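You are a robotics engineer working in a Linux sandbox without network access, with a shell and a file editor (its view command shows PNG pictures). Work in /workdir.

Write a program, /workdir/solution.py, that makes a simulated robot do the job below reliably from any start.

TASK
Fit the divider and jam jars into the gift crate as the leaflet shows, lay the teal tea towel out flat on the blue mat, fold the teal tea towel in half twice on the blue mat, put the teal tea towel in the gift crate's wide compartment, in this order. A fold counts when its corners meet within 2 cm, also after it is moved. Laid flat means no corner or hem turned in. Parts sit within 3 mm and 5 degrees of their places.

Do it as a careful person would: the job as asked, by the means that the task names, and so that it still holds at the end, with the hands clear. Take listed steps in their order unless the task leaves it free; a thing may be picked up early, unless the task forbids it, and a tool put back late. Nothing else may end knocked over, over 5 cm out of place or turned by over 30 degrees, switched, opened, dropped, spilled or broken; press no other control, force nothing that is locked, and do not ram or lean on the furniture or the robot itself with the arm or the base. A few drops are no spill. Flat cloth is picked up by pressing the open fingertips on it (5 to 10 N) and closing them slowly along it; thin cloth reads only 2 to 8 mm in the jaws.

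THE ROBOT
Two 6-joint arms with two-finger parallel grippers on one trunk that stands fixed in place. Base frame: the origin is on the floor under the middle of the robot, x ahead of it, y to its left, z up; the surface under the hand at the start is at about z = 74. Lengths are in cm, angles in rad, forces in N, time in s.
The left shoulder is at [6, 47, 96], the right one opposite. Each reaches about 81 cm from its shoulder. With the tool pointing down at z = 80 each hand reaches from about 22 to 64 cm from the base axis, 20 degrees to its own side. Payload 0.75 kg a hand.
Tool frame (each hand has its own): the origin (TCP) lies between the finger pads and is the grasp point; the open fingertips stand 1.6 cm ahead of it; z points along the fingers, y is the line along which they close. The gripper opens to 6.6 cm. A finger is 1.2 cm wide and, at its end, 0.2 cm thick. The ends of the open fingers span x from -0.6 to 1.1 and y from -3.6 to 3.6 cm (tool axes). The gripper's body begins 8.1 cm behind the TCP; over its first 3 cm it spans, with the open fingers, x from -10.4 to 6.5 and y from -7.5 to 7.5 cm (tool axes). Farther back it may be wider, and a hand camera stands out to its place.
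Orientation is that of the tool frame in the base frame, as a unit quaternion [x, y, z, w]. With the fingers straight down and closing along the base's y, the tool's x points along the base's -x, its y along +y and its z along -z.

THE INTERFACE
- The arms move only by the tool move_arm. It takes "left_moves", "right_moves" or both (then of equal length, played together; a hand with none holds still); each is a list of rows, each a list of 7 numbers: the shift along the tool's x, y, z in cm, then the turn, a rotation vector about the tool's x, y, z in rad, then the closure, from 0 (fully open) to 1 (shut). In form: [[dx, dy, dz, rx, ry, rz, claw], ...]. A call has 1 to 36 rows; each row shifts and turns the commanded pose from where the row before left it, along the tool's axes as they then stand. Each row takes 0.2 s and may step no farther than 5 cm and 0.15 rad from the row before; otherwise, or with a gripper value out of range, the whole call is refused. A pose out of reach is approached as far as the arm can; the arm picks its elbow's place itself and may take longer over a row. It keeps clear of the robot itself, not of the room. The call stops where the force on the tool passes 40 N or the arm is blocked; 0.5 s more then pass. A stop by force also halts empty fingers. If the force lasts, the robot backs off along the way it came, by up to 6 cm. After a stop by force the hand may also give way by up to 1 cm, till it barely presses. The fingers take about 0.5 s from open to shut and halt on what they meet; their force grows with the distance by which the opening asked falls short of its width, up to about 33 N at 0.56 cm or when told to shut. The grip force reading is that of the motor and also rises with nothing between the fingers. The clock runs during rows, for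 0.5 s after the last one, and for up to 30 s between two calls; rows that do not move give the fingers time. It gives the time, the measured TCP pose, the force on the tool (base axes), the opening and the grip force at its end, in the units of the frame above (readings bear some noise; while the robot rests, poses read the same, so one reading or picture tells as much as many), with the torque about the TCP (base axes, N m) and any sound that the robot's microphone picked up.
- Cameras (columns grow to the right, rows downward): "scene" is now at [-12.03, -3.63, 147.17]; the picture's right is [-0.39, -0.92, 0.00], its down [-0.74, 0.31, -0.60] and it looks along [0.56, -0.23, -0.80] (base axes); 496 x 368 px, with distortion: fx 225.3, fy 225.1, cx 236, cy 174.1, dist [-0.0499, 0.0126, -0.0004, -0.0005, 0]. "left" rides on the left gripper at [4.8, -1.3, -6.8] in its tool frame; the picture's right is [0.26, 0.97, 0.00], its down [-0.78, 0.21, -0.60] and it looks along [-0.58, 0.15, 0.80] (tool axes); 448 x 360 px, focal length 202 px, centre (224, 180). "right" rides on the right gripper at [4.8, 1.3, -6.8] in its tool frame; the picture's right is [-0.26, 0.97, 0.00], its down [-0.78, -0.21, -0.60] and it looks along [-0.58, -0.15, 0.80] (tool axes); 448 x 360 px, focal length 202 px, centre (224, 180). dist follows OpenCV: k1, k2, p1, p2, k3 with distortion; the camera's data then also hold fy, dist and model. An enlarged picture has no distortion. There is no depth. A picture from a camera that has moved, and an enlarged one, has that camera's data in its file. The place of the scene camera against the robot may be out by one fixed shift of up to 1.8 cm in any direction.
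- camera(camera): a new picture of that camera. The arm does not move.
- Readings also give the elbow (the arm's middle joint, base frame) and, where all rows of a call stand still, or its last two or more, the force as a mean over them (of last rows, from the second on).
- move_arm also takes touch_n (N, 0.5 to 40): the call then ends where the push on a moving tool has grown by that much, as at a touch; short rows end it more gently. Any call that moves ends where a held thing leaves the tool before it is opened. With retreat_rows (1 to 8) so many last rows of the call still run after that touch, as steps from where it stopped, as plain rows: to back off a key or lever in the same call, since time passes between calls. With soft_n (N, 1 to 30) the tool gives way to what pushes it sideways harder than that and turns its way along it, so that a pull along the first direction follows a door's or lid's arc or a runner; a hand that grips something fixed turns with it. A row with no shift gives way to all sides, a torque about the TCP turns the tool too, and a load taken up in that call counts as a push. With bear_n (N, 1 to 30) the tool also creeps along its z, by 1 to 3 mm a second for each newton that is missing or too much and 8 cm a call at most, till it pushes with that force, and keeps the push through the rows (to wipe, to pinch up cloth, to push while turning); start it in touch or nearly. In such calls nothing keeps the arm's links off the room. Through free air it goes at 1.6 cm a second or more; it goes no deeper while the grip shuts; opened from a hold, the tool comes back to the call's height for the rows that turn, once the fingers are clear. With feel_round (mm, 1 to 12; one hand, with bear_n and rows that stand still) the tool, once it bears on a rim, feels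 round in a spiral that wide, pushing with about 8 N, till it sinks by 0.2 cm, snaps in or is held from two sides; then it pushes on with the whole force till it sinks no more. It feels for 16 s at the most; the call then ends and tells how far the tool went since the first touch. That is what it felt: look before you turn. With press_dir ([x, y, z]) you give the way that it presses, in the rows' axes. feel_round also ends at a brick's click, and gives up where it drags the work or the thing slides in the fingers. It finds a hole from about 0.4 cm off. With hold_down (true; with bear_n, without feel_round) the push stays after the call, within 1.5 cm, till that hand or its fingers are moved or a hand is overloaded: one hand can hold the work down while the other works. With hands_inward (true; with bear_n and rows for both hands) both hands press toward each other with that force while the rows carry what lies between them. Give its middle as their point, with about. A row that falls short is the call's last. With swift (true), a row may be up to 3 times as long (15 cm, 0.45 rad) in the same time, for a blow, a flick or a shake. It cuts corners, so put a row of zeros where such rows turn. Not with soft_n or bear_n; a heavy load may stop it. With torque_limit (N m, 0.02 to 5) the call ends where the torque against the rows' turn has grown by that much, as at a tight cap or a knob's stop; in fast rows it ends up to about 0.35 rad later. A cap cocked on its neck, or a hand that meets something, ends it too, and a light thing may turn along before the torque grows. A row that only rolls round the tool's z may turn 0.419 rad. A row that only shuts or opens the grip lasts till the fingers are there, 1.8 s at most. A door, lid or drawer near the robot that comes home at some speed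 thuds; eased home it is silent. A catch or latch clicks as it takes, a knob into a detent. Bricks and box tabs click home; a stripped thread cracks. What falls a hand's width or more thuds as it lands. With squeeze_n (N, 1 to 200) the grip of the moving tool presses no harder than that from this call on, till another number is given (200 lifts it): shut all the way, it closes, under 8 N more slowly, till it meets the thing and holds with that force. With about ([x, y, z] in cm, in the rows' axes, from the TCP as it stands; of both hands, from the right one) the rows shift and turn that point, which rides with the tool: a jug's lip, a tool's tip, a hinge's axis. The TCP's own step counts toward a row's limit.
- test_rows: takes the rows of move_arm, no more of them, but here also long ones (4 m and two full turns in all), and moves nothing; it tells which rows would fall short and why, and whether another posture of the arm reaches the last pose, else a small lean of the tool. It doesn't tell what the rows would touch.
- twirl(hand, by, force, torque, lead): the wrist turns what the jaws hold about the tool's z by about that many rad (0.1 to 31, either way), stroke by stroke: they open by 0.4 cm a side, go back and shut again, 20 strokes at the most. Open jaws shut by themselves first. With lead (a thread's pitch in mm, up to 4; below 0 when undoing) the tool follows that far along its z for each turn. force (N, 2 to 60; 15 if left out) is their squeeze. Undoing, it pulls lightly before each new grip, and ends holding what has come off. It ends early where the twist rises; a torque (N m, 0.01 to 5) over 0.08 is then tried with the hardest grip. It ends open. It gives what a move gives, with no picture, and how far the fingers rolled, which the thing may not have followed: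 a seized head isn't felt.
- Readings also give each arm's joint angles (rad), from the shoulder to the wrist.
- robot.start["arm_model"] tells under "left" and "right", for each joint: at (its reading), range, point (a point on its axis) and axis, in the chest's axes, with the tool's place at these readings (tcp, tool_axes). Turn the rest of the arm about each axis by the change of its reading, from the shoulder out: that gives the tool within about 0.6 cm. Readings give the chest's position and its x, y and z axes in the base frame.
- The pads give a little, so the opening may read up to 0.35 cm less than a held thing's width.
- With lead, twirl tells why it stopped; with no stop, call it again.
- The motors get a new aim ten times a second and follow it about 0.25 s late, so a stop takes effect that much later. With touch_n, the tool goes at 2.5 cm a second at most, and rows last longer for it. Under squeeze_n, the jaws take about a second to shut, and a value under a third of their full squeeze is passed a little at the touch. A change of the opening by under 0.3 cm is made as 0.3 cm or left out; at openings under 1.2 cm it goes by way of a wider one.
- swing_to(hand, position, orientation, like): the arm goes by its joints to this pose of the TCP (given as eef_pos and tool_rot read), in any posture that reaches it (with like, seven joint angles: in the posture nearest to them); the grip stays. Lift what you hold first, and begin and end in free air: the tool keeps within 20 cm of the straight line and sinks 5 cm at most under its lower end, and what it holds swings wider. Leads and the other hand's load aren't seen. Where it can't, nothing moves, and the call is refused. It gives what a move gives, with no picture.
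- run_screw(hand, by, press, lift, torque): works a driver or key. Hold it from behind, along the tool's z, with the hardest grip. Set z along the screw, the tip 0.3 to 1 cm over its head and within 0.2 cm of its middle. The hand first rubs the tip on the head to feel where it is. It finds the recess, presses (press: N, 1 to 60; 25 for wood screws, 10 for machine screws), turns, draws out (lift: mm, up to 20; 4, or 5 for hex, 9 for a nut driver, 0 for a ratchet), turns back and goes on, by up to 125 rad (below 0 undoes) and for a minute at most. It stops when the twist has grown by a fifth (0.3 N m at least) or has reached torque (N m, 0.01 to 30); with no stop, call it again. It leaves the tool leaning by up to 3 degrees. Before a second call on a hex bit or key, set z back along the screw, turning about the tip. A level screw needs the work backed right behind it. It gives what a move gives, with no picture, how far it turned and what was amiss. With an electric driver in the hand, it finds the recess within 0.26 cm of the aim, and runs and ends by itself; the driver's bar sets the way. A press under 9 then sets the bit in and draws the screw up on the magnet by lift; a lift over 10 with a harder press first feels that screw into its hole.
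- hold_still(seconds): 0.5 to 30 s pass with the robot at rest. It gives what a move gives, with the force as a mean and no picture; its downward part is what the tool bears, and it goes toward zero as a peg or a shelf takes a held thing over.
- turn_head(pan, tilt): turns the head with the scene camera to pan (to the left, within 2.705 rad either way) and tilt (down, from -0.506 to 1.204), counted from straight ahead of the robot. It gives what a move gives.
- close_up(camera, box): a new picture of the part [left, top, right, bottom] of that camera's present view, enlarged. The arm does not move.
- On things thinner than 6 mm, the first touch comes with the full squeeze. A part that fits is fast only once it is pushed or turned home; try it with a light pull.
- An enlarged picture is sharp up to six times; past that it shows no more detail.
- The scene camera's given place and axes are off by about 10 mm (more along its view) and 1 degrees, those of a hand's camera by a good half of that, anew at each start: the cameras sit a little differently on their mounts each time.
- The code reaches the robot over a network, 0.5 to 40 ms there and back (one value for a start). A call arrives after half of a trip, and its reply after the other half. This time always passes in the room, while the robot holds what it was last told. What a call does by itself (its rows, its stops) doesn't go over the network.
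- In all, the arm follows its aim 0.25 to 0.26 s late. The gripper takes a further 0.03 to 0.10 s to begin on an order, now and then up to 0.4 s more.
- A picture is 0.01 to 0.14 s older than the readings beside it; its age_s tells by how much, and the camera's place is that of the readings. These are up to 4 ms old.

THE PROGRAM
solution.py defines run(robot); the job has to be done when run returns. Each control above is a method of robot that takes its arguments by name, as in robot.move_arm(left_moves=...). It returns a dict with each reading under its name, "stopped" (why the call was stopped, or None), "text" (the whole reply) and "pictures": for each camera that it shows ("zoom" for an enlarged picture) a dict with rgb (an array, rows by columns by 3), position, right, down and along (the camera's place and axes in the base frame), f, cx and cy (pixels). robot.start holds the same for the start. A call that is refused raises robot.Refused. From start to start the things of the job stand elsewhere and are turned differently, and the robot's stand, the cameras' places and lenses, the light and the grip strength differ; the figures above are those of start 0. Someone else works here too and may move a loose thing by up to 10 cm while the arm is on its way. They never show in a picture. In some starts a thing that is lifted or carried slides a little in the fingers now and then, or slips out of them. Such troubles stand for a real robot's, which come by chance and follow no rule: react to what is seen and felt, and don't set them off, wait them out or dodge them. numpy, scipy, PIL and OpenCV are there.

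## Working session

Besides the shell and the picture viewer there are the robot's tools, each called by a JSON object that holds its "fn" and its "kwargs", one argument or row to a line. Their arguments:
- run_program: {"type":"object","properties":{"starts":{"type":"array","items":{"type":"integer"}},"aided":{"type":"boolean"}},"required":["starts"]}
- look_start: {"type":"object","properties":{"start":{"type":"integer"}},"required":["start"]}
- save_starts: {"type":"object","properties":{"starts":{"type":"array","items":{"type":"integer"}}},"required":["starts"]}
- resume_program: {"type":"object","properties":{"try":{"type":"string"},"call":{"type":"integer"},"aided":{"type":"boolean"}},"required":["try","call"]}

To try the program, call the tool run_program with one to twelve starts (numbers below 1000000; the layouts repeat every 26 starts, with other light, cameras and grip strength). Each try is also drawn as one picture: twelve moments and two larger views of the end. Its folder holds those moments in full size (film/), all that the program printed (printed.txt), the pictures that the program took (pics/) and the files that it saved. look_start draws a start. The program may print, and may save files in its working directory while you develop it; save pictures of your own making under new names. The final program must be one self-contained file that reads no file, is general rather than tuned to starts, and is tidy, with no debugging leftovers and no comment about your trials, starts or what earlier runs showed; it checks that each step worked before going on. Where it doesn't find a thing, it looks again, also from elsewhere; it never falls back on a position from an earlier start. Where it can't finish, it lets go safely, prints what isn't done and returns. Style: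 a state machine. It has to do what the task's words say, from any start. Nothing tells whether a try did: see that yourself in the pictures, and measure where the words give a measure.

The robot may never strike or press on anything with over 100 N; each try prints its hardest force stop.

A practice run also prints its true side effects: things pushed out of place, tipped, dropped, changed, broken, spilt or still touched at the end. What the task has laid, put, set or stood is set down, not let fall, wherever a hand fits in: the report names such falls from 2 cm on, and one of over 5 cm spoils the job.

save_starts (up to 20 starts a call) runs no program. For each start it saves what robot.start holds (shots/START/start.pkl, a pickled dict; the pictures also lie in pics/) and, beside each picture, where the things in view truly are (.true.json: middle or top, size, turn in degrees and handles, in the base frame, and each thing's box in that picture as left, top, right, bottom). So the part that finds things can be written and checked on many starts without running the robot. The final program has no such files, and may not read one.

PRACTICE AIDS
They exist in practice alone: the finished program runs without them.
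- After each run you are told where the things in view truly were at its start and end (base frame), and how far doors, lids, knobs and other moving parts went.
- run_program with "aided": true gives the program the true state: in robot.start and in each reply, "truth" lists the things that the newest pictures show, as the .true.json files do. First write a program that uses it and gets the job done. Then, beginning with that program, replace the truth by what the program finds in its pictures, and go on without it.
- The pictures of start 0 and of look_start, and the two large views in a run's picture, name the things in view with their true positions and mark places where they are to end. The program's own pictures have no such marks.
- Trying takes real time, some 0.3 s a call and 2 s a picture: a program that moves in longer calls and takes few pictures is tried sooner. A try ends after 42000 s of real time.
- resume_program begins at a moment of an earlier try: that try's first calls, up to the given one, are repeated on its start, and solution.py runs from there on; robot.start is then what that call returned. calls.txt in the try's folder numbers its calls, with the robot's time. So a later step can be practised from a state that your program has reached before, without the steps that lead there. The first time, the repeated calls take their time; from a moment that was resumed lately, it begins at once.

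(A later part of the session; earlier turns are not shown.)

```bash
cd /workdir && cat src/90_main.py src/60_towel_vision.py
```

```text
# ---------------------------------------------------------------- the job

STEPS = ("fit the divider", "fit the jars", "lay the towel out flat", "fold the towel", "fold the towel again",
         "put the towel in the crate")

# state: (how often it may be entered, the state that follows when it runs into trouble)
STATES = {"set_up": (3, "set_up"),
          "leaflet": (3, "leaflet"),
          "check_crate": (24, "check_crate"),
          "place_divider": (8, "check_crate"),
          "place_jars": (12, "check_crate"),
          "check_towel": (24, "check_towel"),
          "spread": (6, "check_towel"),
          "first_fold": (3, "check_towel"),
          "second_fold": (4, "check_towel"),
          "put_away": (4, "check_towel")}


class Job(Folder):
    """The state machine. The checking states look at what has been done so far and name the step that is due."""

    def __init__(self, robot):
        super().__init__(robot)
        self.visits, self.done = dict.fromkeys(STATES, 0), 0

    def due(self, done, state):
        self.done = done
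        return state

    def set_up(self):
        self.park(opening=FULL_OPENING)
        self.aim_head((-0.05, -0.15, 0.05)[self.visits["set_up"] - 1])
        for arm in self.arms:
            self.calibrate(arm)
            self.park(arm)
        self.recentre()
        return "leaflet"

    def leaflet(self):
        self.read_plan()
        return "check_crate"

    def check_crate(self):
        self.survey_crate()
        if self.divider is None:
            raise Retry("the divider is not in view")
        self.divider_fitted = abs(self.divider.p[0] - SLOT_X) < 0.4 and abs(self.divider.yaw) < 0.03
        if not self.divider_fitted:
            return self.due(0, "place_divider")
        if self.loose_jars():
            return self.due(1, "place_jars")
        return self.due(2, "check_towel")

    def place_divider(self):
        self.fit_divider()
        return "check_crate"

    def place_jars(self):
        for colour in self.loose_jars():
            if colour not in self.lids:
                raise Retry(f"the {colour} jar is not in view")
            self.fit_jar(colour)
        return "check_crate"

    def check_towel(self):
        cloth = self.survey_towel()
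        if self.done >= 4 and cloth.is_folded(2):
            return self.due(5, "put_away")
        if self.done >= 3 and cloth.is_folded(1):
            return self.due(4, "second_fold")
        if cloth.is_flat():
            return self.due(3, "first_fold")
        if self.done >= 3: return None  # DBG
        return self.due(2, "spread")

    def spread(self):
        self.spread_further()
        return "check_towel"

    def first_fold(self):
        self.fold_lengthwise()
        return "check_towel"

    def second_fold(self):
        self.fold_crosswise()
        return "check_towel"

    def put_away(self):
        self.survey_crate()
        self.stow()
        self.park()
        dbg_crate(self)  # DBG
        return self.due(6, None)

    def let_go_safely(self):
        if self.held:
            self.put_back()
        elif self.done >= 2:
            self.put_cloth_down()

    def work(self):
        state = "set_up"
        state = getattr(self, 'first_state', state)  # DBG
        while state and self.visits[state] < STATES[state][0]:
            dbg_state(self, state)  # DBG
            if state == getattr(self, 'until', 0): return  # DBG
            self.visits[state] += 1
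            try:
                state = getattr(self, state)()
            except (Retry, self.robot.Refused) as trouble:
                print(f"{state}: {trouble}")
                dbg('RETRY', state, trouble)  # DBG
                if getattr(self, 'once', 0): return  # DBG
                self.let_go_safely()
                state = STATES[state][1]
        self.park(opening=FULL_OPENING)
        print("Not done: " + ", ".join(STEPS[self.done:]) if self.done < len(STEPS) else "Done.")


def run(robot):
    Job(robot).work()


# ---------------------------------------------------------------- the towel as seen from above

TOWEL = np.array([45.0, 33.0])
CLOTH_Z = TABLE_Z + 0.1
CHECK, STRIPE = 5.85, 2.0
FIRST_STRIPE = {True: 5.6, False: 4.05}
QUADRANTS = np.array([[1, 1], [-1, 1], [-1, -1], [1, -1]])


def is_teal(rgb):
    r, g, b = np.moveaxis(rgb, -1, 0)
    return (g - r > 0.3 * g) & (np.abs(g - b) < 0.45 * (g - r)) & (g > 40)


class Corner:
    """A point of the outline that looks like a corner of the towel. `sides` lead away from it, backward and forward
    along the outline; `hems` tells for each whether it is white, as two of the towel's four edges are."""

    def __init__(self, index, p, sides, score, hems):
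        self.index, self.p, self.sides, self.score, self.hems = index, p, sides, score, hems
        self.inward = unit(sides.sum(axis=0))


class Cloth:
    """The towel's mask and outline (anticlockwise, a point every STEP cm) on a raster of the table top."""
    PITCH, STEP = 0.15, 0.25

    def __init__(self, points, top, mask):
        self.points, self.mask, self.teal = points, mask, is_teal(top)
        self.top = top  # DBG
        self.tealness = (top[..., 1] - top[..., 0]) / (top[..., 1] + 1)
        self.outline = self.trace()

    def trace(self):
        contour = max(cv2.findContours(self.mask.astype(np.uint8), cv2.RETR_EXTERNAL, cv2.CHAIN_APPROX_NONE)[0], key=len)
        line = ndimage.gaussian_filter1d(self.points[contour[:, 0, 1], contour[:, 0, 0]], 1.0, axis=0, mode="wrap")
        if cv2.contourArea(line.astype(np.float32), oriented=True) < 0:
            line = line[::-1]
        run = np.cumsum(np.linalg.norm(line - np.roll(line, 1, axis=0), axis=1))
        return np.array([np.interp(np.arange(0, run[-1], self.STEP), run, v, period=run[-1]) for v in line.T]).T

    def sample(self, image, xy):
        cells = np.moveaxis((np.asarray(xy) - self.points[0, 0]) / self.PITCH, -1, 0)
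        return ndimage.map_coordinates(image.astype(np.float32), cells, order=1)

    def reach_along(self, starts, way):
        """How far the cloth's edge lies beyond these points."""
        steps = np.arange(-6, 10, 0.1)
        inside = self.sample(self.mask, starts[:, None] + steps[:, None] * way) > 0.5
        return float(np.median(np.where(inside, steps, steps[0]).max(axis=1)))

    def corners(self):
        """The outline's sharp points, those whose checks run as at a corner of the towel first."""
        back, ahead = (unit(np.roll(self.outline, k * int(2.5 / self.STEP), axis=0) - self.outline) for k in (1, -1))
        bend = wrap(np.arctan2(*ahead.T[::-1]) - np.arctan2(*-back.T[::-1]))
        peaks = np.flatnonzero((bend > 0.7) & (bend == ndimage.maximum_filter1d(bend, int(4 / self.STEP), mode="wrap")))
        return sorted((self.corner_at(k) for k in peaks), key=lambda corner: -corner.score)

    def corner_at(self, index):
        p, n = self.outline[index], len(self.outline)
        sides = np.array([unit(self.outline[(index + k * int(3.5 / self.STEP)) % n]
                               - self.outline[(index + k * int(0.75 / self.STEP)) % n]) for k in (-1, 1)])
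        grid = plan_points((3.4, 3.4), (3.2, 3.2), 0.2)
        best = (-1.0, None)
        for turns in itertools.product((-0.2, 0, 0.2), repeat=2):
            axes = np.array([along(heading(side) + a) for side, a in zip(sides, turns)])
            patch = self.sample(np.clip(self.tealness, 0.15, 0.5), p + grid @ axes)
            for hems, *scales in itertools.product(itertools.product((True, False), repeat=2), *[(0.85, 1.0)] * 2):
                stripes = [np.abs(wrap((grid[..., k] / scales[k] - FIRST_STRIPE[hems[k]]) * 2 * np.pi / CHECK))
                           < np.pi * STRIPE / CHECK for k in (0, 1)]
                score = -np.corrcoef(patch.ravel(), (stripes[0] | stripes[1]).ravel())[0, 1]
                best = max(best, (score - 0.15 * np.abs(turns).sum() - 0.3 * (2 - sum(scales)), hems))
        return Corner(index, p, sides, *best)

    def rectangle(self, size=None):
        """The level pose (x along the longer side) and size of the rectangle that fits the outline best."""
        middle, sides, angle = cv2.minAreaRect(self.outline.astype(np.float32))
        yaw = np.radians(angle) + np.pi / 2 * (sides[1] > sides[0])

        def misfit(x):
            local = level_pose(x[:2], x[2]).inv()(at(self.outline, TABLE_Z))[:, :2]
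            return np.max(np.abs(local) - (x[3:] if size is None else size) / 2, axis=1)

        x = least_squares(misfit, np.r_[middle, yaw, max(sides), min(sides)], loss="cauchy", f_scale=0.3).x
        return level_pose(x[:2], x[2]), x[3:]

    def quad(self, way):
        """The outermost points [near, far] at the start and at the end of the cloth, which runs along `way`."""
        return np.array([[self.outline[np.argmax(self.outline @ (end * way + side * across(way)))]
                          for side in (-1, 1)] for end in (-1, 1)])

    def flaw(self, pose, size):
        """How far at the most the outline and this rectangle stray from each other."""
        local = pose.inv()(at(self.outline, TABLE_Z))[:, :2]
        corners = np.linalg.norm(local[:, None] - QUADRANTS * size / 2, axis=-1).min(axis=0)
        return max(np.abs(np.max(np.abs(local) - size / 2, axis=1)).max(), corners.max() - 0.3)

    def edges(self):
        """The lengths of its two ends and of its two sides, and how far it is from being a rectangle."""
        pose, size = self.rectangle()
        quad = self.quad(along(pose.yaw))
        return [dist(*end) for end in quad], [dist(*side) for side in quad.swapaxes(0, 1)], self.flaw(pose, size)

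    def is_flat(self):
        ends, sides, flaw = self.edges()
        return min(ends) > TOWEL[1] - 0.8 and min(sides) > TOWEL[0] - 1.8 and flaw < 1.6

    def is_folded(self, times):
        """Corners that miss each other make the folded towel longer or wider by half of their gap."""
        ends, sides, flaw = self.edges()
        return abs(max(ends) - TOWEL[1] / 2) < 1.2 and abs(max(sides) - TOWEL[0] / times) < 1.4 and flaw < 1.6


def find_cloth(view, mat, centre, half):
    """The towel within centre ± half: its teal checks, with the white between and around them."""
    pitch = Cloth.PITCH
    points = plan_points(centre, half, pitch)
    pixels = view.project(at(points, CLOTH_Z))
    seen, top = view.sees(pixels), view.sample(cv2.GaussianBlur(view.rgb, (0, 0), 0.7), pixels)
    teal = opened(is_teal(top) & seen, 2)
    if not teal.any():
        return None
    beyond = np.max(np.abs(view.onto(pixels) - mat) - MAT_HALF, axis=-1)
    on_mat, on_table = (beyond < -0.3) & seen, (beyond > 0.3) & seen
    near = ndimage.distance_transform_edt(~teal) * pitch < np.where(on_mat, 2.8, 1.7)
    near &= ~has_colour(top, *WOOD[:2], 0.35)
    bare = (on_table & ~near & is_pale(top)).astype(np.float32)
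    table, weight = (cv2.blur(image, (80, 80)) for image in (top[..., 1] * bare, bare))
    mask = closed(teal | near & (top[..., 1] * weight > 1.14 * table), 1.5 / pitch)
    if np.any(on_mat & ~near):
        blueness = (top[..., 2] - top[..., 1]) / (top[..., 2] + top[..., 1] + 1)
        limit = (np.median(blueness[on_mat & ~near]) + np.median(blueness[mask])) / 2
        mask = np.where(on_mat, near & (blueness < limit), mask & (blueness < limit))
    mask = closed(mask, 2) | closed(mask, 2.5 / pitch) & on_table
    labels, count = ndimage.label(opened(ndimage.binary_fill_holes(mask), 2))
    mask = labels == np.argmax(np.bincount(labels[teal], minlength=count + 2)[1:]) + 1
    return Cloth(points, top, mask) if mask.sum() * pitch ** 2 > 10 else None
```

```bash
cd /workdir && cat src/40_crate_vision.py
```

```text
# ---------------------------------------------------------------- edge models

class Edges:
    """Points on a thing's edges, each with its tangent, the way to its inner side and the colour that side gains."""

    def __init__(self, parts, channels=lambda rgb: rgb):
        self.points, self.tangents, self.normals, self.colours = (np.concatenate(c) for c in zip(*parts))
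        self.channels = channels

    @staticmethod
    def line(a, b, normal, colour, count=45):
        return (np.linspace(a, b, count), *(np.tile(v, (count, 1)) for v in (unit(np.subtract(b, a)), normal, colour)))

    @staticmethod
    def arc(centre, radius, outward, colour, angles=np.arange(0, 2 * np.pi, np.pi / 12)):
        spokes = at(along(angles).T, 0)
        return centre + radius * spokes, np.cross(UP, spokes), outward * spokes, np.tile(colour, (len(angles), 1))

    def best_of(self, view, poses, gap):
        """The one of these poses at which the colours `gap` cm to either side of the edges differ the most."""
        image = self.channels(cv2.GaussianBlur(view.rgb, (0, 0), 1.0))
        inner, outer = (view.project(np.array([pose(self.points + d * self.normals) for pose in poses]))
                        for d in (gap, -gap))
        gain = np.sum((view.sample(image, inner) - view.sample(image, outer)) * self.colours, axis=-1)
        return poses[np.sum(np.tanh(gain / 50) * view.sees(inner) * view.sees(outer), axis=1).argmax()]

    def match(self, view, pose, reach):
        """For the points in view: the strongest edge within `reach` pixels, the way across it, and its strength."""
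        pixels = view.project(pose(self.points))
        tangent, normal = (view.project(pose(self.points + 0.05 * v)) - pixels for v in (self.tangents, self.normals))
        way = across(unit(tangent).T).T
        way *= np.sign(np.sum(way * normal, axis=1))[:, None]
        steps = np.arange(-reach - 1, reach + 1.01, 0.5)
        track = pixels[:, None] + steps[:, None] * way[:, None]
        profile = view.sample(self.channels(cv2.GaussianBlur(view.rgb, (0, 0), 0.7)), track)
        gain = np.einsum("nsc,nc->ns", profile[:, 2:] - profile[:, :-2], self.colours)
        best = np.clip((gain * np.exp(-0.5 * (steps[1:-1] / reach) ** 2)).argmax(axis=1), 1, len(steps) - 4)
        before, peak, after = (gain[np.arange(len(best)), best + k] for k in (-1, 0, 1))
        shift = steps[best + 1] + 0.25 * np.clip((after - before) / (2 * peak - before - after + 1e-9), -2, 2)
        seen = view.sees(track).all(axis=1) & (view.pose.inv()(pose(self.points))[:, 2] > 2)
        return self.points[seen], (pixels + shift[:, None] * way)[seen], way[seen], peak[seen]

    def fit(self, view, pose_of, spread, reaches):
        """The pose pose_of(x), x within about `spread` of zero, that fits best, and the share of the edges found."""
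        x = np.zeros(len(spread))
        for reach in reaches:
            points, pixels, way, strength = self.match(view, pose_of(x), reach)
            weight = (strength > 8) * reach / np.sqrt(10 + len(points) / 10)

            def errors(x):
                return np.sum((view.project(pose_of(x)(points)) - pixels) * way, axis=1)

            def misfit(x):
                e = errors(x) * 3 / reach
                return np.r_[2 * weight * np.sign(e) * np.sqrt(np.log1p(e * e)), x / spread]

            x = least_squares(misfit, x, x_scale=spread, max_nfev=10).x
        return pose_of(x), np.sum((weight > 0) & (np.abs(errors(x)) < 1)) / max(len(points), 0.1 * len(self.points))


def level_pose(xy, yaw):
    return Pose(at(xy, TABLE_Z), rot_z(yaw))


def hue_of(rgb):
    """Hue (rad), saturation and value."""
    hue, saturation, value = np.moveaxis(cv2.cvtColor(rgb, cv2.COLOR_RGB2HSV), -1, 0)
    return np.radians(hue), saturation, value


def has_colour(rgb, hue, spread, saturation):
    h, s, v = hue_of(rgb)
    return (np.abs(wrap(h - np.radians(hue))) < np.radians(spread)) & (s > saturation) & (v > 50)


# ---------------------------------------------------------------- the crate, in its own frame: x leads from rack to wide compartment

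CRATE_HALF = np.array([14.75, 14.2])
CRATE_WALL, CRATE_FLOOR, CRATE_RIM = 0.7, 0.6, 4.2
RACK_TOP, RACK_EDGE = 2.6, -8.3
POCKET_RADIUS = 2.4
POCKETS = np.array([[-11.15, 5.3 * k] for k in range(-2, 3)])
SLOT_X = -7.6
WIDE_X = 3.55
DIVIDER = np.array([1.2, 26.8, 4.8])
LID_RADIUS, JAR_HEIGHT = 2.06, 6.8
LID_TOP, DIVIDER_TOP = CRATE_FLOOR + JAR_HEIGHT, CRATE_FLOOR + DIVIDER[2]
WOOD = (40, 19, 0.22)
DARK_WOOD = (14, 9, 0.4)
LID_COLOURS = {"red": lambda r, g, b: r - np.maximum(g, b) - 2 * np.abs(g - b),
               "yellow": lambda r, g, b: g - b - 1.5 * np.abs(r - g),
               "green": lambda r, g, b: g - np.maximum(r, b),
               "purple": lambda r, g, b: 2 * np.minimum(b - r, r - g),
               "pink": lambda r, g, b: 1.5 * (np.minimum(r, b) - g) - 4 * np.maximum(b - r - 5, 0)}


def likeness(rgb, colour):
    return np.maximum(LID_COLOURS[colour](*np.moveaxis(rgb, -1, 0)), -20)


def crate_edges():
    parts = [Edges.line([RACK_EDGE, -12, RACK_TOP], [RACK_EDGE, 12, RACK_TOP], [-1, 0, 0], (1, 1, 0))]
    parts += [Edges.arc(at(pocket, RACK_TOP), POCKET_RADIUS, 1, (1, 1, 0)) for pocket in POCKETS]
    for out in np.array([[1, 0], [0, 1], [-1, 0], [0, -1]]):
        for inset, side, colour in ((0, -1, (1, 1, -1)), (CRATE_WALL, 1, (1, 1, 0))):
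            middle, half = out * (CRATE_HALF - inset), across(out) * (CRATE_HALF - 1.2)
            parts.append(Edges.line(at(middle - half, CRATE_RIM), at(middle + half, CRATE_RIM), at(side * out, 0), colour))
    return Edges(parts)


CRATE_EDGES = crate_edges()


def guess_crate(view):
    """Rough poses that the crate may have, from the patch of wood that it makes; a filled rack can be missing from it."""
    pitch = 0.5
    points = plan_points((48.0, -10.0), (32, 70), pitch)
    top = view.sample(view.rgb, view.project(at(points, TABLE_Z + CRATE_RIM / 2)))
    wood = closed(opened(has_colour(top, *WOOD), 1), 2)
    labels, count = ndimage.label(opened(ndimage.binary_fill_holes(wood), 1.2 / pitch))
    for k in range(count):
        middle, size, angle = cv2.minAreaRect(points[labels == k + 1].astype(np.float32))
        if 21 < min(size) and 25 < max(size) < 40:
            return [level_pose(middle, np.radians(angle + 90 * quarter)) @ Pose([x, 0, 0])
                    for quarter in range(4) for x in (0, -3.2)]
    return []


def fit_crate(view, guesses, reach, least):
    """The crate's pose within `reach` cm of a guess; None if less than the share `least` of its edges shows."""
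    poses = [level_pose(xy, guess.yaw + a) for guess in guesses for a in np.linspace(-0.025, 0.025, 5) * reach ** 2
             for xy in plan_points(guess.p[:2], (reach, reach), reach / 4).reshape(-1, 2)]
    crate = CRATE_EDGES.best_of(view, poses, 0.1 + reach / 8)

    def pose_of(x):
        return view.pose.nudged(x[3:]) @ view.pose.inv() @ crate.nudged(np.r_[0, 0, x[2], x[:2], 0])

    pose, share = CRATE_EDGES.fit(view, pose_of, np.array([0.3, 0.3, 0.02] + [0.003] * 3 + [0.12] * 3), (4, 3, 2, 2))
    fit_crate.share = share  # DBG
    return pose if share > least else None


def cylinder(radius, low, high):
    ring = radius * along(np.arange(12) * np.pi / 6).T
    return np.r_[at(ring, low), at(ring, high)]


JAR_BODY = cylinder(2.45, -JAR_HEIGHT, 0.1)
DIVIDER_BODY = np.array([[x, y, z] for x in (-0.7, 0.7) for y in (-13.4, 13.4) for z in (-DIVIDER[2], 0.1)])


def fit_lid(view, colour, lid, shifts, spread):
    """The pose of the lid's top face, within `spread` of the given one under one of the shifts; None if it is not there."""
    away = heading(-lid.inv()(view.pose.p))
    edges = Edges([Edges.arc(np.zeros(3), LID_RADIUS, -1, (1,), away + np.linspace(-1.6, 1.6, 40))],
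                  lambda rgb: likeness(rgb, colour)[..., None])
    lid = edges.best_of(view, [lid @ Pose(shift) for shift in shifts], 0.15)
    pose, share = edges.fit(view, lambda x: lid @ Pose(x), np.array(spread), (4, 2, 2))
    face = view.sample(view.rgb, view.project(pose(at(plan_points((0, 0), (1.2, 1.2), 0.3), 0))))
    fit_lid.share = share  # DBG
    return pose if share > 0.65 and likeness(face, colour).mean() > 15 else None


def standing_lid(view, colour, lid, reach, spread_z):
    return fit_lid(view, colour, lid, at(plan_points((0, 0), (reach, reach), 0.12).reshape(-1, 2), 0), (0.3, 0.3, spread_z))


def spot_filter(image, radius):
    return cv2.GaussianBlur(image, (0, 0), 0.55 * radius) - cv2.GaussianBlur(image, (0, 0), 1.2 * radius)


def find_lids(view, crate):
    """The lid of each jar that stands upright in or near the crate."""
    pitch = 0.25
    points = plan_points(crate.p[:2], (28, 28), pitch)
    top = view.sample(view.rgb, view.project(at(points, TABLE_Z + LID_TOP)))
    lids, free = {}, np.ones(points.shape[:2])
    for colour in LID_COLOURS:
        score = spot_filter(likeness(top, colour), LID_RADIUS / pitch) * free
        xy = points[np.unravel_index(score.argmax(), score.shape)]
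        lid = standing_lid(view, colour, Pose(at(xy, TABLE_Z + LID_TOP), crate.R), 1.5, 0.03)
        if lid:
            lids[colour] = lid
            free *= np.linalg.norm(points - lid.p[:2], axis=-1) > 2.5
    return lids


def shows_divider(view, pose):
    pixels = view.project(pose(np.linspace([0, -12.5, 0], [0, 12.5, 0], 50)))
    face = view.sample(cv2.GaussianBlur(view.rgb, (0, 0), 1.0), pixels[:, None])
    hue, saturation, _ = hue_of(face)
    seen = view.sees(pixels)
    shows_divider.dbg = np.degrees(wrap(hue[seen, 0])), saturation[seen, 0]  # DBG
    return np.sum(seen & (np.abs(wrap(hue[:, 0] - 0.2)) < 0.25) & (saturation[:, 0] > 0.12)) > max(0.7 * seen.sum(), 10)


def find_divider(view, crate):
    """The divider where it stands on its edge in or near the crate."""
    points = plan_points(crate.p[:2], (28, 28), 0.25)
    top = view.sample(view.rgb, view.project(at(points, TABLE_Z + DIVIDER_TOP)))
    labels, count = ndimage.label(opened(has_colour(top, *DARK_WOOD), 1))
    if not count:
        return None
    patch = points[labels == np.argmax(np.bincount(labels.ravel())[1:]) + 1]
    middle, yaw = patch.mean(axis=0), heading(np.linalg.eigh(np.cov(patch.T))[1][:, 0])
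    yaw = crate.yaw + wrap(2 * (yaw - crate.yaw)) / 2
    middle = middle + unit((crate.p - view.pose.p)[:2])
    poses = [level_pose(middle, yaw + a) @ Pose([x, y, DIVIDER_TOP]) for x in np.arange(-2.4, 2.5, 0.2)
             for y in np.arange(-3, 3.1, 0.5) for a in np.linspace(-0.2, 0.2, 17)]
    eye, parts = poses[len(poses) // 2].inv()(view.pose.p), []
    for side in (-1, 1):
        x, y = side * DIVIDER[:2] / 2
        face_shows = side * (eye[0] - x) > 0
        parts += [Edges.line([x, -0.98 * y, 0], [x, 0.98 * y, 0], [-side, 0, 0], (0.6, 0.6, 0.6) if face_shows else (1, -2, 1)),
                  Edges.line([-0.3, y, 0], [0.3, y, 0], [0, -side, 0], (1, -2, 1), 4)]
    edges = Edges(parts)
    pose, share = edges.fit(view, edges.best_of(view, poses, 0.2).nudged, np.array([1e-3, 1e-3, 0.02, 0.3, 0.5, 0.03]),
                            (4, 3, 2, 2))
    find_divider.share = share  # DBG
    return pose if share > 0.4 and shows_divider(view, pose) else None


def read_leaflet(view):
    """The lids' colours in the order of POCKETS, from a drawing of the filled rack; None if there is none in view."""
    images = [likeness(view.rgb, colour) for colour in LID_COLOURS]
    score = np.max([spot_filter(image, 4) for image in images], axis=0)
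    peaks = np.argwhere(score == ndimage.maximum_filter(score, 7))
    spots = peaks[np.argsort(-score[tuple(peaks.T)])[:120], ::-1].astype(float)
    wood, best, plan = has_colour(view.rgb, *WOOD).astype(np.float32), 5.0, None
    for first, last in itertools.combinations(spots, 2):
        step = (last - first) / 4
        gaps = np.linalg.norm(np.linspace(first, last, 5)[:, None] - spots, axis=-1)
        if not 6 < np.linalg.norm(step) < 30 or gaps.min(axis=1).max() > 0.25 * np.linalg.norm(step):
            continue
        row = spots[gaps.argmin(axis=1)]
        votes = np.array([view.sample(image, row) for image in images]).T
        places, order = linear_sum_assignment(-votes)
        left, right = (view.sample(wood, row[1:4] + side * 2.5 * across(step)).mean() for side in (1, -1))
        if votes[places, order].min() > best and abs(left - right) > 0.6:
            best, plan = votes[places, order].min(), [list(LID_COLOURS)[k] for k in order[::1 if left > right else -1]]
    return plan
```

```bash
cd /workdir && cat src/50_packer.py; cat dev/mk.sh; cat dev/res.py; cat dev/off.py
```

```text
# ---------------------------------------------------------------- divider and jars

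GRIP_DEPTH = 1.5
JAR_WIDTH, JAR_LIFT = 4.3, 8.0
DIVIDER_TILT = -0.15


def divider_pose(x, y, foot, tilt):
    """The divider's top face when the middle of its foot is at this height and this far from its place."""
    return Pose([SLOT_X + x, y, foot], rot_y(tilt)) @ Pose(DIVIDER[2] * UP)


class Packer(Rig):
    """Fits the parts into the crate with the right hand. Their poses (top faces) are kept in the crate's frame."""

    def __init__(self, robot):
        super().__init__(robot)
        self.plan = self.crate = self.divider = self.held = self.origin = None
        self.lids, self.divider_fitted = {}, False

    # -- looking

    def read_plan(self):
        self.park(self.right)
        for y in (-15, -40, 10, 35):
            self.plan = self.plan or read_leaflet(self.survey(self.mat + [30, y], (5, 30), (TABLE_Z, TABLE_Z + 22)))
        self.plan = self.plan or self.search(read_leaflet, self.mat + [30, -15], (5, 45), (TABLE_Z, TABLE_Z + 22))
        if not self.plan:
            raise Retry("the leaflet could not be read")

    def survey_crate(self):
        """Finds the crate and its parts; what the head cannot make out is looked for from the hand."""
        self.park(self.right)
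        guesses = self.search(guess_crate, np.array([48, -20]), (28, 55))
        if self.crate:
            guesses = [guess for guess in guesses if abs(wrap(guess.yaw - self.crate.yaw)) < np.pi / 4] + [self.crate]
        if not guesses:
            raise Retry("the crate is not in view")
        view = self.survey(guesses[0].p[:2], (23, 23), (TABLE_Z, TABLE_Z + LID_TOP))
        crate = fit_crate(view, guesses, 1.6, 0.35) or fit_crate(self.look_over(self.right, guesses[0].p[:2]), guesses, 1.6, 0.35)
        if crate is None:
            raise Retry("the crate could not be made out")
        lids = find_lids(view, crate)
        divider = crate @ self.divider if self.divider_fitted else find_divider(view, crate)
        if divider is None or len(lids) < len(POCKETS):
            dbg('crate second look', divider, list(lids), keep=(view, crate))  # DBG
            other = self.look_over(self.right, crate.p[:2])
            lids, divider = find_lids(other, crate) | lids, divider or find_divider(other, crate)
        self.crate, self.divider = crate, divider and crate.inv() @ divider
        self.lids = {colour: crate.inv() @ lid for colour, lid in lids.items()}
        if not self.sight_crate(view, 0.8) and not self.sight_crate(self.look_over(self.right, crate.p[:2]), 0.7):
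            self.crate = None
            raise Retry("the crate could not be made out")
        self.lids = {colour: self.crate.inv() @ lid for colour, lid in lids.items()}

    def crate_in(self, view, least):
        for lid in self.lids.values():
            view.hide((self.crate @ lid)(JAR_BODY))
        if self.divider:
            view.hide((self.crate @ self.divider)(DIVIDER_BODY))
        crate = fit_crate(view, [self.crate], 0.8, least)
        dbg('crate', '%.2f' % fit_crate.share, crate and self.crate.inv()(crate.p), keep=fit_crate.share < 0.7 and (view, self.crate))  # DBG
        return crate

    def sight_crate(self, view, least=0.6):
        """Corrects the crate's pose from a picture; one from the hand makes it right for the arm's present posture."""
        crate = self.crate_in(view, least)
        self.crate = crate or self.crate
        return crate is not None

    def place_of(self, colour):
        return Pose(at(POCKETS[self.plan.index(colour)], LID_TOP))

    def loose_jars(self):
        """The jars that are not in their pockets, the one nearest to the rack first; those not seen come last."""
        loose = [c for c in self.plan if c not in self.lids or dist(self.lids[c].p, self.place_of(c).p) > 0.8]
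        return sorted(loose, key=lambda c: self.lids[c].p[0] if c in self.lids else np.inf)

    # -- holding

    def grasp_for(self, places, turns):
        """The tool's pose against a part's top face that best reaches it at all these places; the fingers close
        across the crate, turned from that by one of `turns`."""
        options = []
        for yaw, lean in itertools.product(np.add.outer([-np.pi / 2, np.pi / 2], turns).ravel(), np.arange(-0.4, 0.41, 0.05)):
            R = pointing_down(yaw, lean * along(yaw))
            grasp = Pose(-GRIP_DEPTH * UP - FINGERTIP * R[:, 2], R)
            margin = min(self.right.margin(self.crate @ place @ grasp) for place in places)
            options.append((min(margin, 0.25) - 0.5 * abs(lean) - 0.1 * abs(np.cos(yaw)) + 0.01 * margin, margin, grasp))
        _, margin, grasp = max(options, key=lambda option: option[0] - 10 * (option[1] < 0.02))
        if margin < 0.02:
            raise Retry("a part is out of reach")
        return grasp

    def approach(self, pose, opening):
        self.go(self.right, pose.raised(8), pose.raised(4), opening=opening)
        return self.look(self.right)

    def take(self, part, grasp, width):
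        """Grips the part whose top face is at this pose."""
        arm = self.right
        stopped = self.go(arm, (part @ grasp).raised(1.2), step=1.2) or self.go(arm, part @ grasp, step=0.6)
        if not stopped:
            self.grip([arm], 0)
        dbg('take', arm.width, arm.pose.p - arm.goal.p, stopped)  # DBG
        if stopped or abs(arm.width - width) > 0.35:
            self.let_go(width + 1.2)
            raise Retry("the grip missed")
        self.held, self.origin = arm.pose.inv() @ part, self.crate.inv() @ part

    @property
    def carried(self):
        """The held part's pose in the crate's frame."""
        return self.crate.inv() @ self.right.pose @ self.held

    def check_hold(self):
        if self.right.width < 0.5:
            dbg('SLIP', self.carried.p)  # DBG
            self.held = None
            raise Retry("a part slipped out of the fingers")

    def carry(self, *places, step, free=True):
        """Takes the held part through these poses."""
        stopped = self.go(self.right, *(self.crate @ place @ self.held.inv() for place in places), step=step, free=free)
        self.check_hold()
        if stopped and free:
            raise Retry("a part met something on its way")

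    def lift(self, top):
        self.carry(Pose(at(self.carried.p, top), self.carried.R), step=1.2)

    def sweep(self, place, way):
        """Slides the held part to this pose, pushing on along `way` while friction holds it back; gives the last aim."""
        for extra in (0.3, 0.6, 0.9, 1.2):
            aim = place.shifted(np.multiply(way, extra))
            self.carry(aim, step=0.15, free=False)
            if (self.carried.p - place.p) @ way > -0.05:
                break
        dbg('sweep', extra, self.carried([0, 0, -4.8]) - [SLOT_X, 0, 0], self.right.force)  # DBG
        return aim

    def seat(self, force, lowest):
        """Presses the held part down for as long as it sinks, or to about `lowest`; gives its top's height."""
        for _ in range(8):
            before = self.carried.p[2]
            self.press(self.right, force, np.zeros((8, 3)), [0] * 8)
            self.check_hold()
            if self.carried.p[2] > before - 0.1 or self.carried.p[2] < lowest:
                break
        return self.carried.p[2]

    def ease_off(self, height):
        self.jump(self.right, self.right.pose.raised(height))

    def let_go(self, opening):
        self.grip([self.right], opening, count=3, wait=1)
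        self.held = None
        self.ease_off(0.8)
        self.go(self.right, self.right.pose.raised(6), step=1.5)

    def put_back(self):
        """Sets the held part down where it was taken from; the divider goes in askew, to clear the walls."""
        place = self.origin if self.right.width > 2 else Pose(self.origin.p * [1, 0, 1], rot_z(0.2))
        self.lift(place.p[2] + JAR_LIFT)
        self.carry(place.raised(JAR_LIFT), place.raised(1), step=1.5)
        self.seat(4, place.p[2] - 0.2)
        self.let_go(self.right.width + 1.2)

    # -- the divider

    def insert_divider(self, side):
        """Lands the divider on the nearer posts, slides one end to its wall so that the other clears the rim,
        and sweeps the low edge across until it catches in both slots."""
        self.lift(DIVIDER_TOP + 6.4)
        self.carry(divider_pose(0.75, -0.15 * side, 6.5, DIVIDER_TILT), step=1.0)
        self.divider = self.carried
        self.sight_crate(self.look(self.right))
        self.carry(divider_pose(0.75, -0.15 * side, 4.7, DIVIDER_TILT), step=0.4)
        posts = self.seat(5, DIVIDER_TOP + 2) - DIVIDER[2]
        dbg('landed', self.carried([0, 0, -4.8]) - [SLOT_X, 0, 0])  # DBG
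        self.ease_off(0.2)
        aim = self.sweep(divider_pose(0.7, 0.3 * side, posts - 0.05, DIVIDER_TILT), [0, side, 0])
        self.carry(aim.raised(-0.4), step=0.15, free=False)
        dbg('sweep drop %.2f' % (posts - self.carried.p[2] + DIVIDER[2]))  # DBG
        posts = min(posts, self.carried.p[2] - DIVIDER[2])
        self.carry(divider_pose(0.6, 0, posts - 0.4, DIVIDER_TILT), step=0.15, free=False)
        self.sweep(divider_pose(-0.25, 0, posts - 0.6, DIVIDER_TILT), [-1, 0, 0])
        self.carry(divider_pose(-0.4, 0, posts - 1.0, 0), divider_pose(-0.15, 0, posts - 1.4, 0), step=0.15, free=False)
        seated = self.seat(5, DIVIDER_TOP - 0.3) < DIVIDER_TOP + 0.7
        dbg('seated', seated, self.carried.p)  # DBG
        if not seated:
            self.ease_off(0.5)
            self.level_divider()
        return seated

    def level_divider(self):
        """Presses the divider on the crate's end wall, which levels it if it has turned in the fingers."""
        ledge = divider_pose(CRATE_WALL / 2 - CRATE_HALF[0] - SLOT_X, 0, CRATE_RIM, 0)
        self.lift(ledge.p[2] + 3.5)
        self.carry(ledge.raised(3.5), step=1.0)
        self.carry(ledge.raised(0.6), step=0.4, free=False)
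        self.seat(5, ledge.p[2] - 0.5)
        dbg('levelled', self.carried.p - ledge.p)  # DBG
        self.ease_off(0.5)

    def fit_divider(self):
        grasp = self.grasp_for([self.divider, divider_pose(0, 0, CRATE_FLOOR, 0), divider_pose(0, 0, 7, DIVIDER_TILT)], [0.0])
        view = self.approach(self.crate @ self.divider @ grasp, 3.2)
        if not shows_divider(view, self.crate @ self.divider) or not self.sight_crate(view):
            raise Retry("the divider is not where it was")
        self.take(self.crate @ self.divider, grasp, DIVIDER[0] - 0.1)
        self.held = Pose(self.held.p * [1, 0, 1], grasp.R.T)
        if not any(self.insert_divider(side) for side in getattr(self, 'sides', (1, -1) * 2)):
            raise Retry("the divider does not go into its slots")
        self.let_go(2.6)

    # -- the jars

    def lid_offset(self, view, colour):
        """How much higher than reckoned the held lid shows in the hand's picture."""
        reckoned = self.right.pose @ self.held
        lid = fit_lid(view, colour, reckoned, np.outer(np.arange(-1.6, 0.8, 0.1), UP), (0.02, 0.1, 0.3))
        dbg('held', lid and (self.right.pose.inv() @ lid).p, '%.2f' % fit_lid.share, keep=lid is None and (view, self.crate))  # DBG
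        return lid and lid.p[2] - reckoned.p[2]

    def follow_slide(self, colour, offset):
        """Looks whether the jar has slid down in the fingers since its lid had this offset, and allows for that."""
        view = self.look(self.right)
        now = self.lid_offset(view, colour)
        if None not in (now, offset) and now < offset - 0.35:
            dbg('SLIDE %.2f' % (now - offset))  # DBG
            self.held = self.held @ Pose((now - offset) * UP)
        return view

    def insert_jar(self, colour, aim, offset):
        """Lowers the jar onto its pocket and presses lightly; if it stays on the rim it is lifted again."""
        self.carry(aim.raised(3.6), step=1.0)
        view = self.follow_slide(colour, offset)
        view.hide((self.right.pose @ self.held)(JAR_BODY))
        if not self.crate_in(view, 0.25):
            raise Retry("the crate is not where it was")
        self.carry(aim.raised(2.8), step=0.4)
        self.carry(aim.raised(1.7), step=0.3, free=False)
        dbg('over', self.carried([0, 0, -6.8]) - at(self.place_of(colour).p, 0.6))  # DBG
        seated = self.seat(3, LID_TOP) < LID_TOP + 0.6
        if not seated:
            self.ease_off(0.6)
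            self.lift(LID_TOP + 4.4)
        dbg('jar', seated)  # DBG
        return seated

    def fit_jar(self, colour):
        place, lid = self.place_of(colour), self.lids[colour]
        grasp = self.grasp_for([pose.raised(h) for pose in (lid, place) for h in (0, JAR_LIFT)], np.linspace(-0.6, 0.6, 5))
        if not self.sight_crate(self.approach(self.crate @ place @ grasp, 5.8)):
            raise Retry("the crate is not where it was")
        lid = standing_lid(self.approach(self.crate @ lid @ grasp, 5.8), colour, self.crate @ lid, 0.9, 0.05)
        if lid is None:
            raise Retry(f"the {colour} jar is not where it was")
        self.take(lid, grasp, JAR_WIDTH)
        del self.lids[colour]
        offset = self.lid_offset(self.look(self.right), colour)
        self.lift(LID_TOP + JAR_LIFT)
        self.carry(place.raised(JAR_LIFT), step=2.5)
        self.follow_slide(colour, offset)
        if not any(self.insert_jar(colour, place.shifted([0, y, 0]), offset) for y in (0, 0.15, -0.15)):
            raise Retry(f"the {colour} jar does not go into its pocket")
        self.lids[colour] = place
        self.let_go(5.3)
#!/bin/bash
# mk.sh eN [extra files]
cd /workdir; e=$1; shift; cat src/[0-9]*.py dev/logwrap.py "$@" dev/$e.py > solution.py
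def run(robot):
    A=open('/workdir/tmp/run').readline().split()[2:]
    g,g.first_state=last(robot,Job); g.visits=dict.fromkeys(STATES,0)
    d={'spread':2,'first_fold':3,'second_fold':4,'put_away':5}
    if g.first_state in d: g.done,g.first_state=d[g.first_state],'check_towel'
    elif not hasattr(g,'done'): g.done=0
    g.once='once' in A; g.halt='halt' in A; [exec(a,globals(),dict(g=g)) for a in A if '=' in a]; g.work()
"""offline: exec this, then g=load(run,tag)"""
import os,glob
os.makedirs('/workdir/tmp/off',exist_ok=True); os.chdir('/workdir/tmp/off')
exec(''.join(open(f).read() for f in sorted(glob.glob('/workdir/src/[0-9]*.py'))+['/workdir/dev/logwrap.py','/workdir/dev/tw.py']))
def load(run,tag):
    s,extra=_pk.load(open(f'/workdir/runs/{run}/snap_{tag}.pkl','rb')); g=_live(s); g.__class__=Job; g.arms=(g.left,g.right); return g
```

```bash
cd /workdir && cat dev/logwrap.py dev/tw.py; cat src/20_vision.py | head -90; ls dev; df -h /workdir | tail -1
```

```text
import pickle as _pk, time as _tm
np.set_printoptions(precision=2, suppress=True, linewidth=170)
class _Log:
    def __init__(s, robot):
        s.r = robot; s.start = robot.start; s.Refused = robot.Refused; s.f = open('log.pkl', 'wb'); s.n = 0
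        s.truth = robot.start.get('truth')
        _pk.dump(('start', {}, s.strip(robot.start), 0), s.f)
    def strip(s, r):
        r = dict(r); r['pictures'] = {c: {k: v for k, v in p.items() if k != 'rgb'} for c, p in r.get('pictures', {}).items()}; return r
    def __getattr__(s, name):
        def f(**k):
            t = _tm.time(); s.n += 1; r = getattr(s.r, name)(**k); s.truth = r.get('truth')
            _pk.dump((name, k, s.strip(r), _tm.time() - t), s.f); s.f.flush(); return r
        return f
    def thing(s, name):
        return min((t for t in s.truth or [] if name in t['name']), key=lambda t: len(t['name']), default=None)

def pack(v): return dict(rgb=v.rgb.astype(np.uint8),f=v.f,cx=v.centre[0],cy=v.centre[1],position=v.pose.p,right=v.pose.R[:,0],down=v.pose.R[:,1],along=v.pose.R[:,2],clear=v.clear>0)
_dbg=open('dbg.txt','w'); _keep=open('keep.pkl','wb')
def dbg(*a,keep=None):
    print(*a,file=_dbg,flush=True)
    if keep: _pk.dump((' '.join(map(str,a)),[pack(k) if isinstance(k,View) else (k.p,k.R) if isinstance(k,Pose) else k for k in keep]),_keep); _keep.flush()
def truth_towel(g):
    t=g.robot.thing('towel'); return t and np.array(t['own_corners'])
def dbg_towel(g,tag,pic=True):
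    if not g.robot.start.get('truth'): return
    if pic: g.survey(*(((45,0),(25,35)) if g.right.tip[1]>-30 or g.right.width>1 else (g.crate.p[:2],(20,20))),(TABLE_Z,TABLE_Z+25*(tag in('hang',))))
    t=g.robot.thing('towel')
    if t: dbg('T',g.robot.n,tag,'w',g.left.width,g.right.width,'top',t['top_z'],'open',t['lies_open'],*(['box',t['corners']] if t['lies_open']<.33 else []),t['own_corners'],'gaps',gaps(t['own_corners']))
def gaps(c):
    return [g for g in (round(dist(c[i],c[j]),1) for i,j in((0,1),(2,3),(0,3),(1,2),(0,2),(1,3))) if g<15]
def dbg_cloth(g):
    C=g.cloth; P,size=C.rectangle()
    dbg('  rect',P.p[:2],round(P.yaw,2),size,'flaw %.2f'%C.flaw(P,size),keep=(C.top.astype(np.uint8),C.points[0,0],C.outline,truth_towel(g)))
def see2(g,tag):
    g.survey_towel(); dbg_towel(g,tag,False); snap(g,'see%d'%g.robot.n); dbg_cloth(g)
def boot(robot,cls):
    r=_Log(robot); g=cls(r); g.park(opening=6.6); g.aim_head(-0.05)
    for a in g.arms: g.calibrate(a); g.park(a)
    g.recentre(); g.survey_crate(); return g
def see(g,tag):
    C=g.survey_towel(); dbg_towel(g,tag,False); snap(g,'see%d'%g.robot.n); oc=truth_towel(g)
    P,size=C.rectangle(); Q,_=C.rectangle(TOWEL)
    dbg('  rect',P.p[:2],round(P.yaw,2),size,'flaw %.2f %.2f'%(C.flaw(P,size),C.flaw(Q,TOWEL)),keep=(C.top.astype(np.uint8),C.points[0,0],C.outline,oc)); dbg('  view',keep=(_last[0],g.mat,C.points[[0,-1],[0,-1]],oc))
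    name=lambda c:'' if oc is None else '%d/%.1f'%(np.argmin(np.linalg.norm(oc[:,:2]-c.p,axis=1)),np.linalg.norm(oc[:,:2]-c.p,axis=1).min())
    pairs=g.corner_pairs()
    dbg('  pairs',[('%.2f'%s,name(a),name(b)) for s,a,b in pairs[:3]])
    return pairs
def dbg_hand(g,arm,tag=''):
    if not g.robot.start.get('truth'): return
    v=g.survey(arm.tip[:2],(8,8),(TABLE_Z,arm.tip[2]+2)).rgb.astype(np.uint8)
    h=g.robot.close_up(camera=arm.side,box=[104,50,344,242])['pictures']['zoom']['rgb']
    dbg('  hand',tag,keep=(cv2.resize(v,(330,245)),cv2.resize(h,(305,245))))
def _plain(o):
    if isinstance(o,np.ndarray) or o is None or isinstance(o,(str,int,float,bool,np.generic)): return o
    if isinstance(o,(list,tuple)): return type(o)(map(_plain,o))
    if isinstance(o,dict): return {k:_plain(v) for k,v in o.items() if k!='pictures'}
    return ('@obj',type(o).__name__,{k:('@arm',v.side) if k=='arm' else _plain(v) for k,v in o.__dict__.items() if k not in('robot','arms')})
def _live(o,g=None):
    if isinstance(o,tuple) and o and isinstance(o[0],str) and o[0]=='@arm': return getattr(g,o[1])
    if isinstance(o,tuple) and o and isinstance(o[0],str) and o[0]=='@obj':
        c=globals()[o[1]]; x=c.__new__(c); x.__dict__.update({k:_live(v,g) for k,v in o[2].items()}); return x
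    if isinstance(o,(list,tuple)): return type(o)(_live(v,g) for v in o)
    if isinstance(o,dict): return {k:_live(v,g) for k,v in o.items()}
    return o
def snap(g,tag,*extra):
    c,g.cloth=g.cloth,None; _pk.dump((_plain(g),_plain(extra)),open(f'snap_{tag}.pkl','wb')); g.cloth=c; dbg('SNAP',tag,'call',g.robot.n)
def restore(robot,run,tag,cls):
    s,extra=_pk.load(open(f'/workdir/runs/{run}/snap_{tag}.pkl','rb')); g=_live(s); g.__class__=cls; g.robot=_Log(robot); g.arms=(g.left,g.right)
    g.robot.start=dict(g.robot.start,truth=g.robot.start.get('truth') or [1]); return (g,*_live(extra,g))
def variant():
    p='/workdir/tmp/variant'; n=int(open(p).read()); open(p,'w').write(str(n+1)); dbg('VARIANT',n); return n

_last=[None]; _sv=Rig.survey
def _survey(s,*a,**k):
    v=_sv(s,*a,**k); _last[0]=v; return v
Rig.survey=_survey

def dbg_crate(g):
    v=g.survey(g.crate.p[:2],(18,18),(TABLE_Z,TABLE_Z+7)); dbg_towel(g,'stowed',False)
    R=g.right; c=g.crate([WIDE_X,0,0]); g.go(R,R.reach(at(c[:2]-[8,0],TABLE_Z+22),0,(-.3,0)),opening=6.6); h=g.look(R)
    dbg('  hand','crate',keep=(cv2.resize(v.rgb.astype(np.uint8),(330,245)),cv2.resize(h.rgb.astype(np.uint8),(305,245)))); dbg('  crateviews',keep=(v,h,g.crate))
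    t=g.robot.thing('towel')
    if t: dbg('T local',g.crate.inv()(np.array(t['own_corners']+t['corners'])).round(1).tolist())
def last(robot,cls):
    q=open('/workdir/tmp/run').read().split('\n'); run,tag=q[0].split()[:2]
    if len(q)>1 and q[1].strip(): open('/workdir/tmp/run','w').write('\n'.join(q[1:]))
    dbg('FROM',run,tag); return restore(robot,run,tag,cls)
def dbg_state(g,state):
    dbg('STATE',state,g.robot.n); snap(g,'%d'%g.robot.n,state)
_st=Folder.survey_towel
def _survey_towel(g,*a,**k):
    C=_st(g,*a,**k); dbg_towel(g,'see',False); dbg_cloth(g); dbg('  edges',*[np.round(e,1) for e in C.edges()]); dbg('  view',keep=(_last[0],g.mat,C.points[[0,-1],[0,-1]],truth_towel(g))); return C
Folder.survey_towel=_survey_towel


# ---------------------------------------------------------------- pictures

class View:
    """A picture without distortion and the pose of the camera that took it (axes: right, down, along)."""

    def __init__(self, picture, pose=None):
        self.rgb = picture["rgb"].astype(np.float32)
        self.f, self.centre = picture["f"], np.array([picture["cx"], picture["cy"]], float)
        axes = np.array([picture["right"], picture["down"], picture["along"]], float).T
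        self.given = Pose(picture["position"], Rotation.from_matrix(axes).as_matrix())
        self.pose = pose or self.given
        self.clear = np.ones(self.rgb.shape[:2], np.float32)

    def project(self, points, pose=None):
        p = (pose or self.pose).inv()(points)
        return self.centre + self.f * p[..., :2] / np.maximum(p[..., 2:], 0.1)

    def rays(self, pixels):
        """Directions in the camera's own axes."""
        p = (np.asarray(pixels, float) - self.centre) / self.f
        return np.concatenate([p, np.ones_like(p[..., :1])], axis=-1)

    def onto(self, pixels, z=TABLE_Z, pose=None):
        """Where these pixels lie on the level plane at height z."""
        pose = pose or self.pose
        d = self.rays(pixels) @ pose.R.T
        return pose.p[:2] + d[..., :2] * (z - pose.p[2]) / np.minimum(d[..., 2:], -0.02)

    def sample(self, image, pixels):
        pixels = np.asarray(pixels, np.float32)
        flat = pixels.reshape(-1, pixels.shape[-2] if pixels.ndim > 2 else 1, 2)
        values = cv2.remap(image, flat[..., 0], flat[..., 1], cv2.INTER_LINEAR)
        return values.reshape(pixels.shape[:-1] + image.shape[2:])

    def hide(self, points):
        """Marks as hidden what the convex body with these corners covers."""
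        depth = self.pose.inv()(points)[:, 2] - 0.5
        cuts = [a + (b - a) * da / (da - db) for a, da in zip(points, depth) for b, db in zip(points, depth) if da > 0 > db]
        if depth.max() > 0:
            corners = self.project(np.array([*points[depth > 0], *cuts]))
            cv2.fillConvexPoly(self.clear, cv2.convexHull(corners.astype(np.int32)), 0)

    def sees(self, pixels):
        return self.sample(self.clear, pixels) > 0.99


def plan_points(centre, half, pitch):
    """The points of a raster that covers centre ± half; its first axis runs along x."""
    axes = [c + np.arange(-h, h + pitch / 2, pitch) for c, h in zip(centre, half)]
    return np.stack(np.meshgrid(*axes, indexing="ij"), axis=-1)


def disc(radius):
    return cv2.getStructuringElement(cv2.MORPH_ELLIPSE, (2 * int(radius) + 1,) * 2)


def opened(mask, radius):
    return cv2.morphologyEx(mask.astype(np.uint8), cv2.MORPH_OPEN, disc(radius)) > 0


def closed(mask, radius):
    return cv2.morphologyEx(mask.astype(np.uint8), cv2.MORPH_CLOSE, disc(radius)) > 0


# ---------------------------------------------------------------- the mat, whose grid calibrates cameras and arms

MAT_HALF = np.array([21.0, 26.0])
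GRID = 2.0


def is_blue(rgb):
    r, g, b = np.moveaxis(cv2.GaussianBlur(rgb, (0, 0), 1.5), -1, 0)
    return (b - g > 0.13 * b) & (b > 60) & (g > 0.98 * r)


def is_pale(rgb):
    return (np.ptp(rgb, axis=-1) < 0.25 * rgb.max(axis=-1)) & (rgb[..., 1] > 90)


def find_mat(view):
    """The mat's middle: the place where its outline holds the most blue and the least bare table."""
    pitch = 0.5
    points = plan_points((45.0, 0.0), MAT_HALF + 25, pitch)
    top = view.sample(view.rgb, view.project(at(points, TABLE_Z)))
    blue = is_blue(top)
    votes = blue.astype(np.float32) - opened(is_pale(top) & ~blue, 1.5 / pitch)
    score = cv2.boxFilter(votes, -1, tuple((2 * MAT_HALF[::-1] / pitch + 1).astype(int)),
                          borderType=cv2.BORDER_CONSTANT)
ba1.py
ba2.py
calls.py
cl.py
cl_old.py
cl_old2.py
core_old.py
cv.py
e1.py
e10.py
e11.py
e12.py
e13.py
e14.py
e15.py
e16.py
e17.py
e18.py
e19.py
e2.py
e20.py
e21.py
e22.py
e23.py
e24.py
e25.py
e26.py
e27.py
e28.py
e29.py
e3.py
e30.py
e31.py
e32.py
e33.py
e34.py
e35.py
e36.py
e37.py
e38.py
e39.py
e4.py
e40.py
e41.py
e42.py
e43.py
e44.py
e45.py
e46.py
e47.py
e48.py
e49.py
e5.py
e50.py
e51.py
e52.py
e53.py
e54.py
e55.py
e56.py
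e57.py
e58.py
e59.py
e6.py
e60.py
e61.py
e62.py
e63.py
e64.py
e65.py
e66.py
e67.py
e68.py
e69.py
e7.py
e70.py
e8.py
e9.py
ed.py
exlib.py
f2.sh
fr.py
full.py
g1.py
g2.py
g3.py
hv.py
kin0.py
last.sh
lay.py
logwrap.py
m.py
m2.py
mk.sh
off.py
res.py
rib.py
rp.py
s.sh
showlog.py
tv.py
tw.py
util.py
/dev/vda        252G  6.1G   76G   8% /
```

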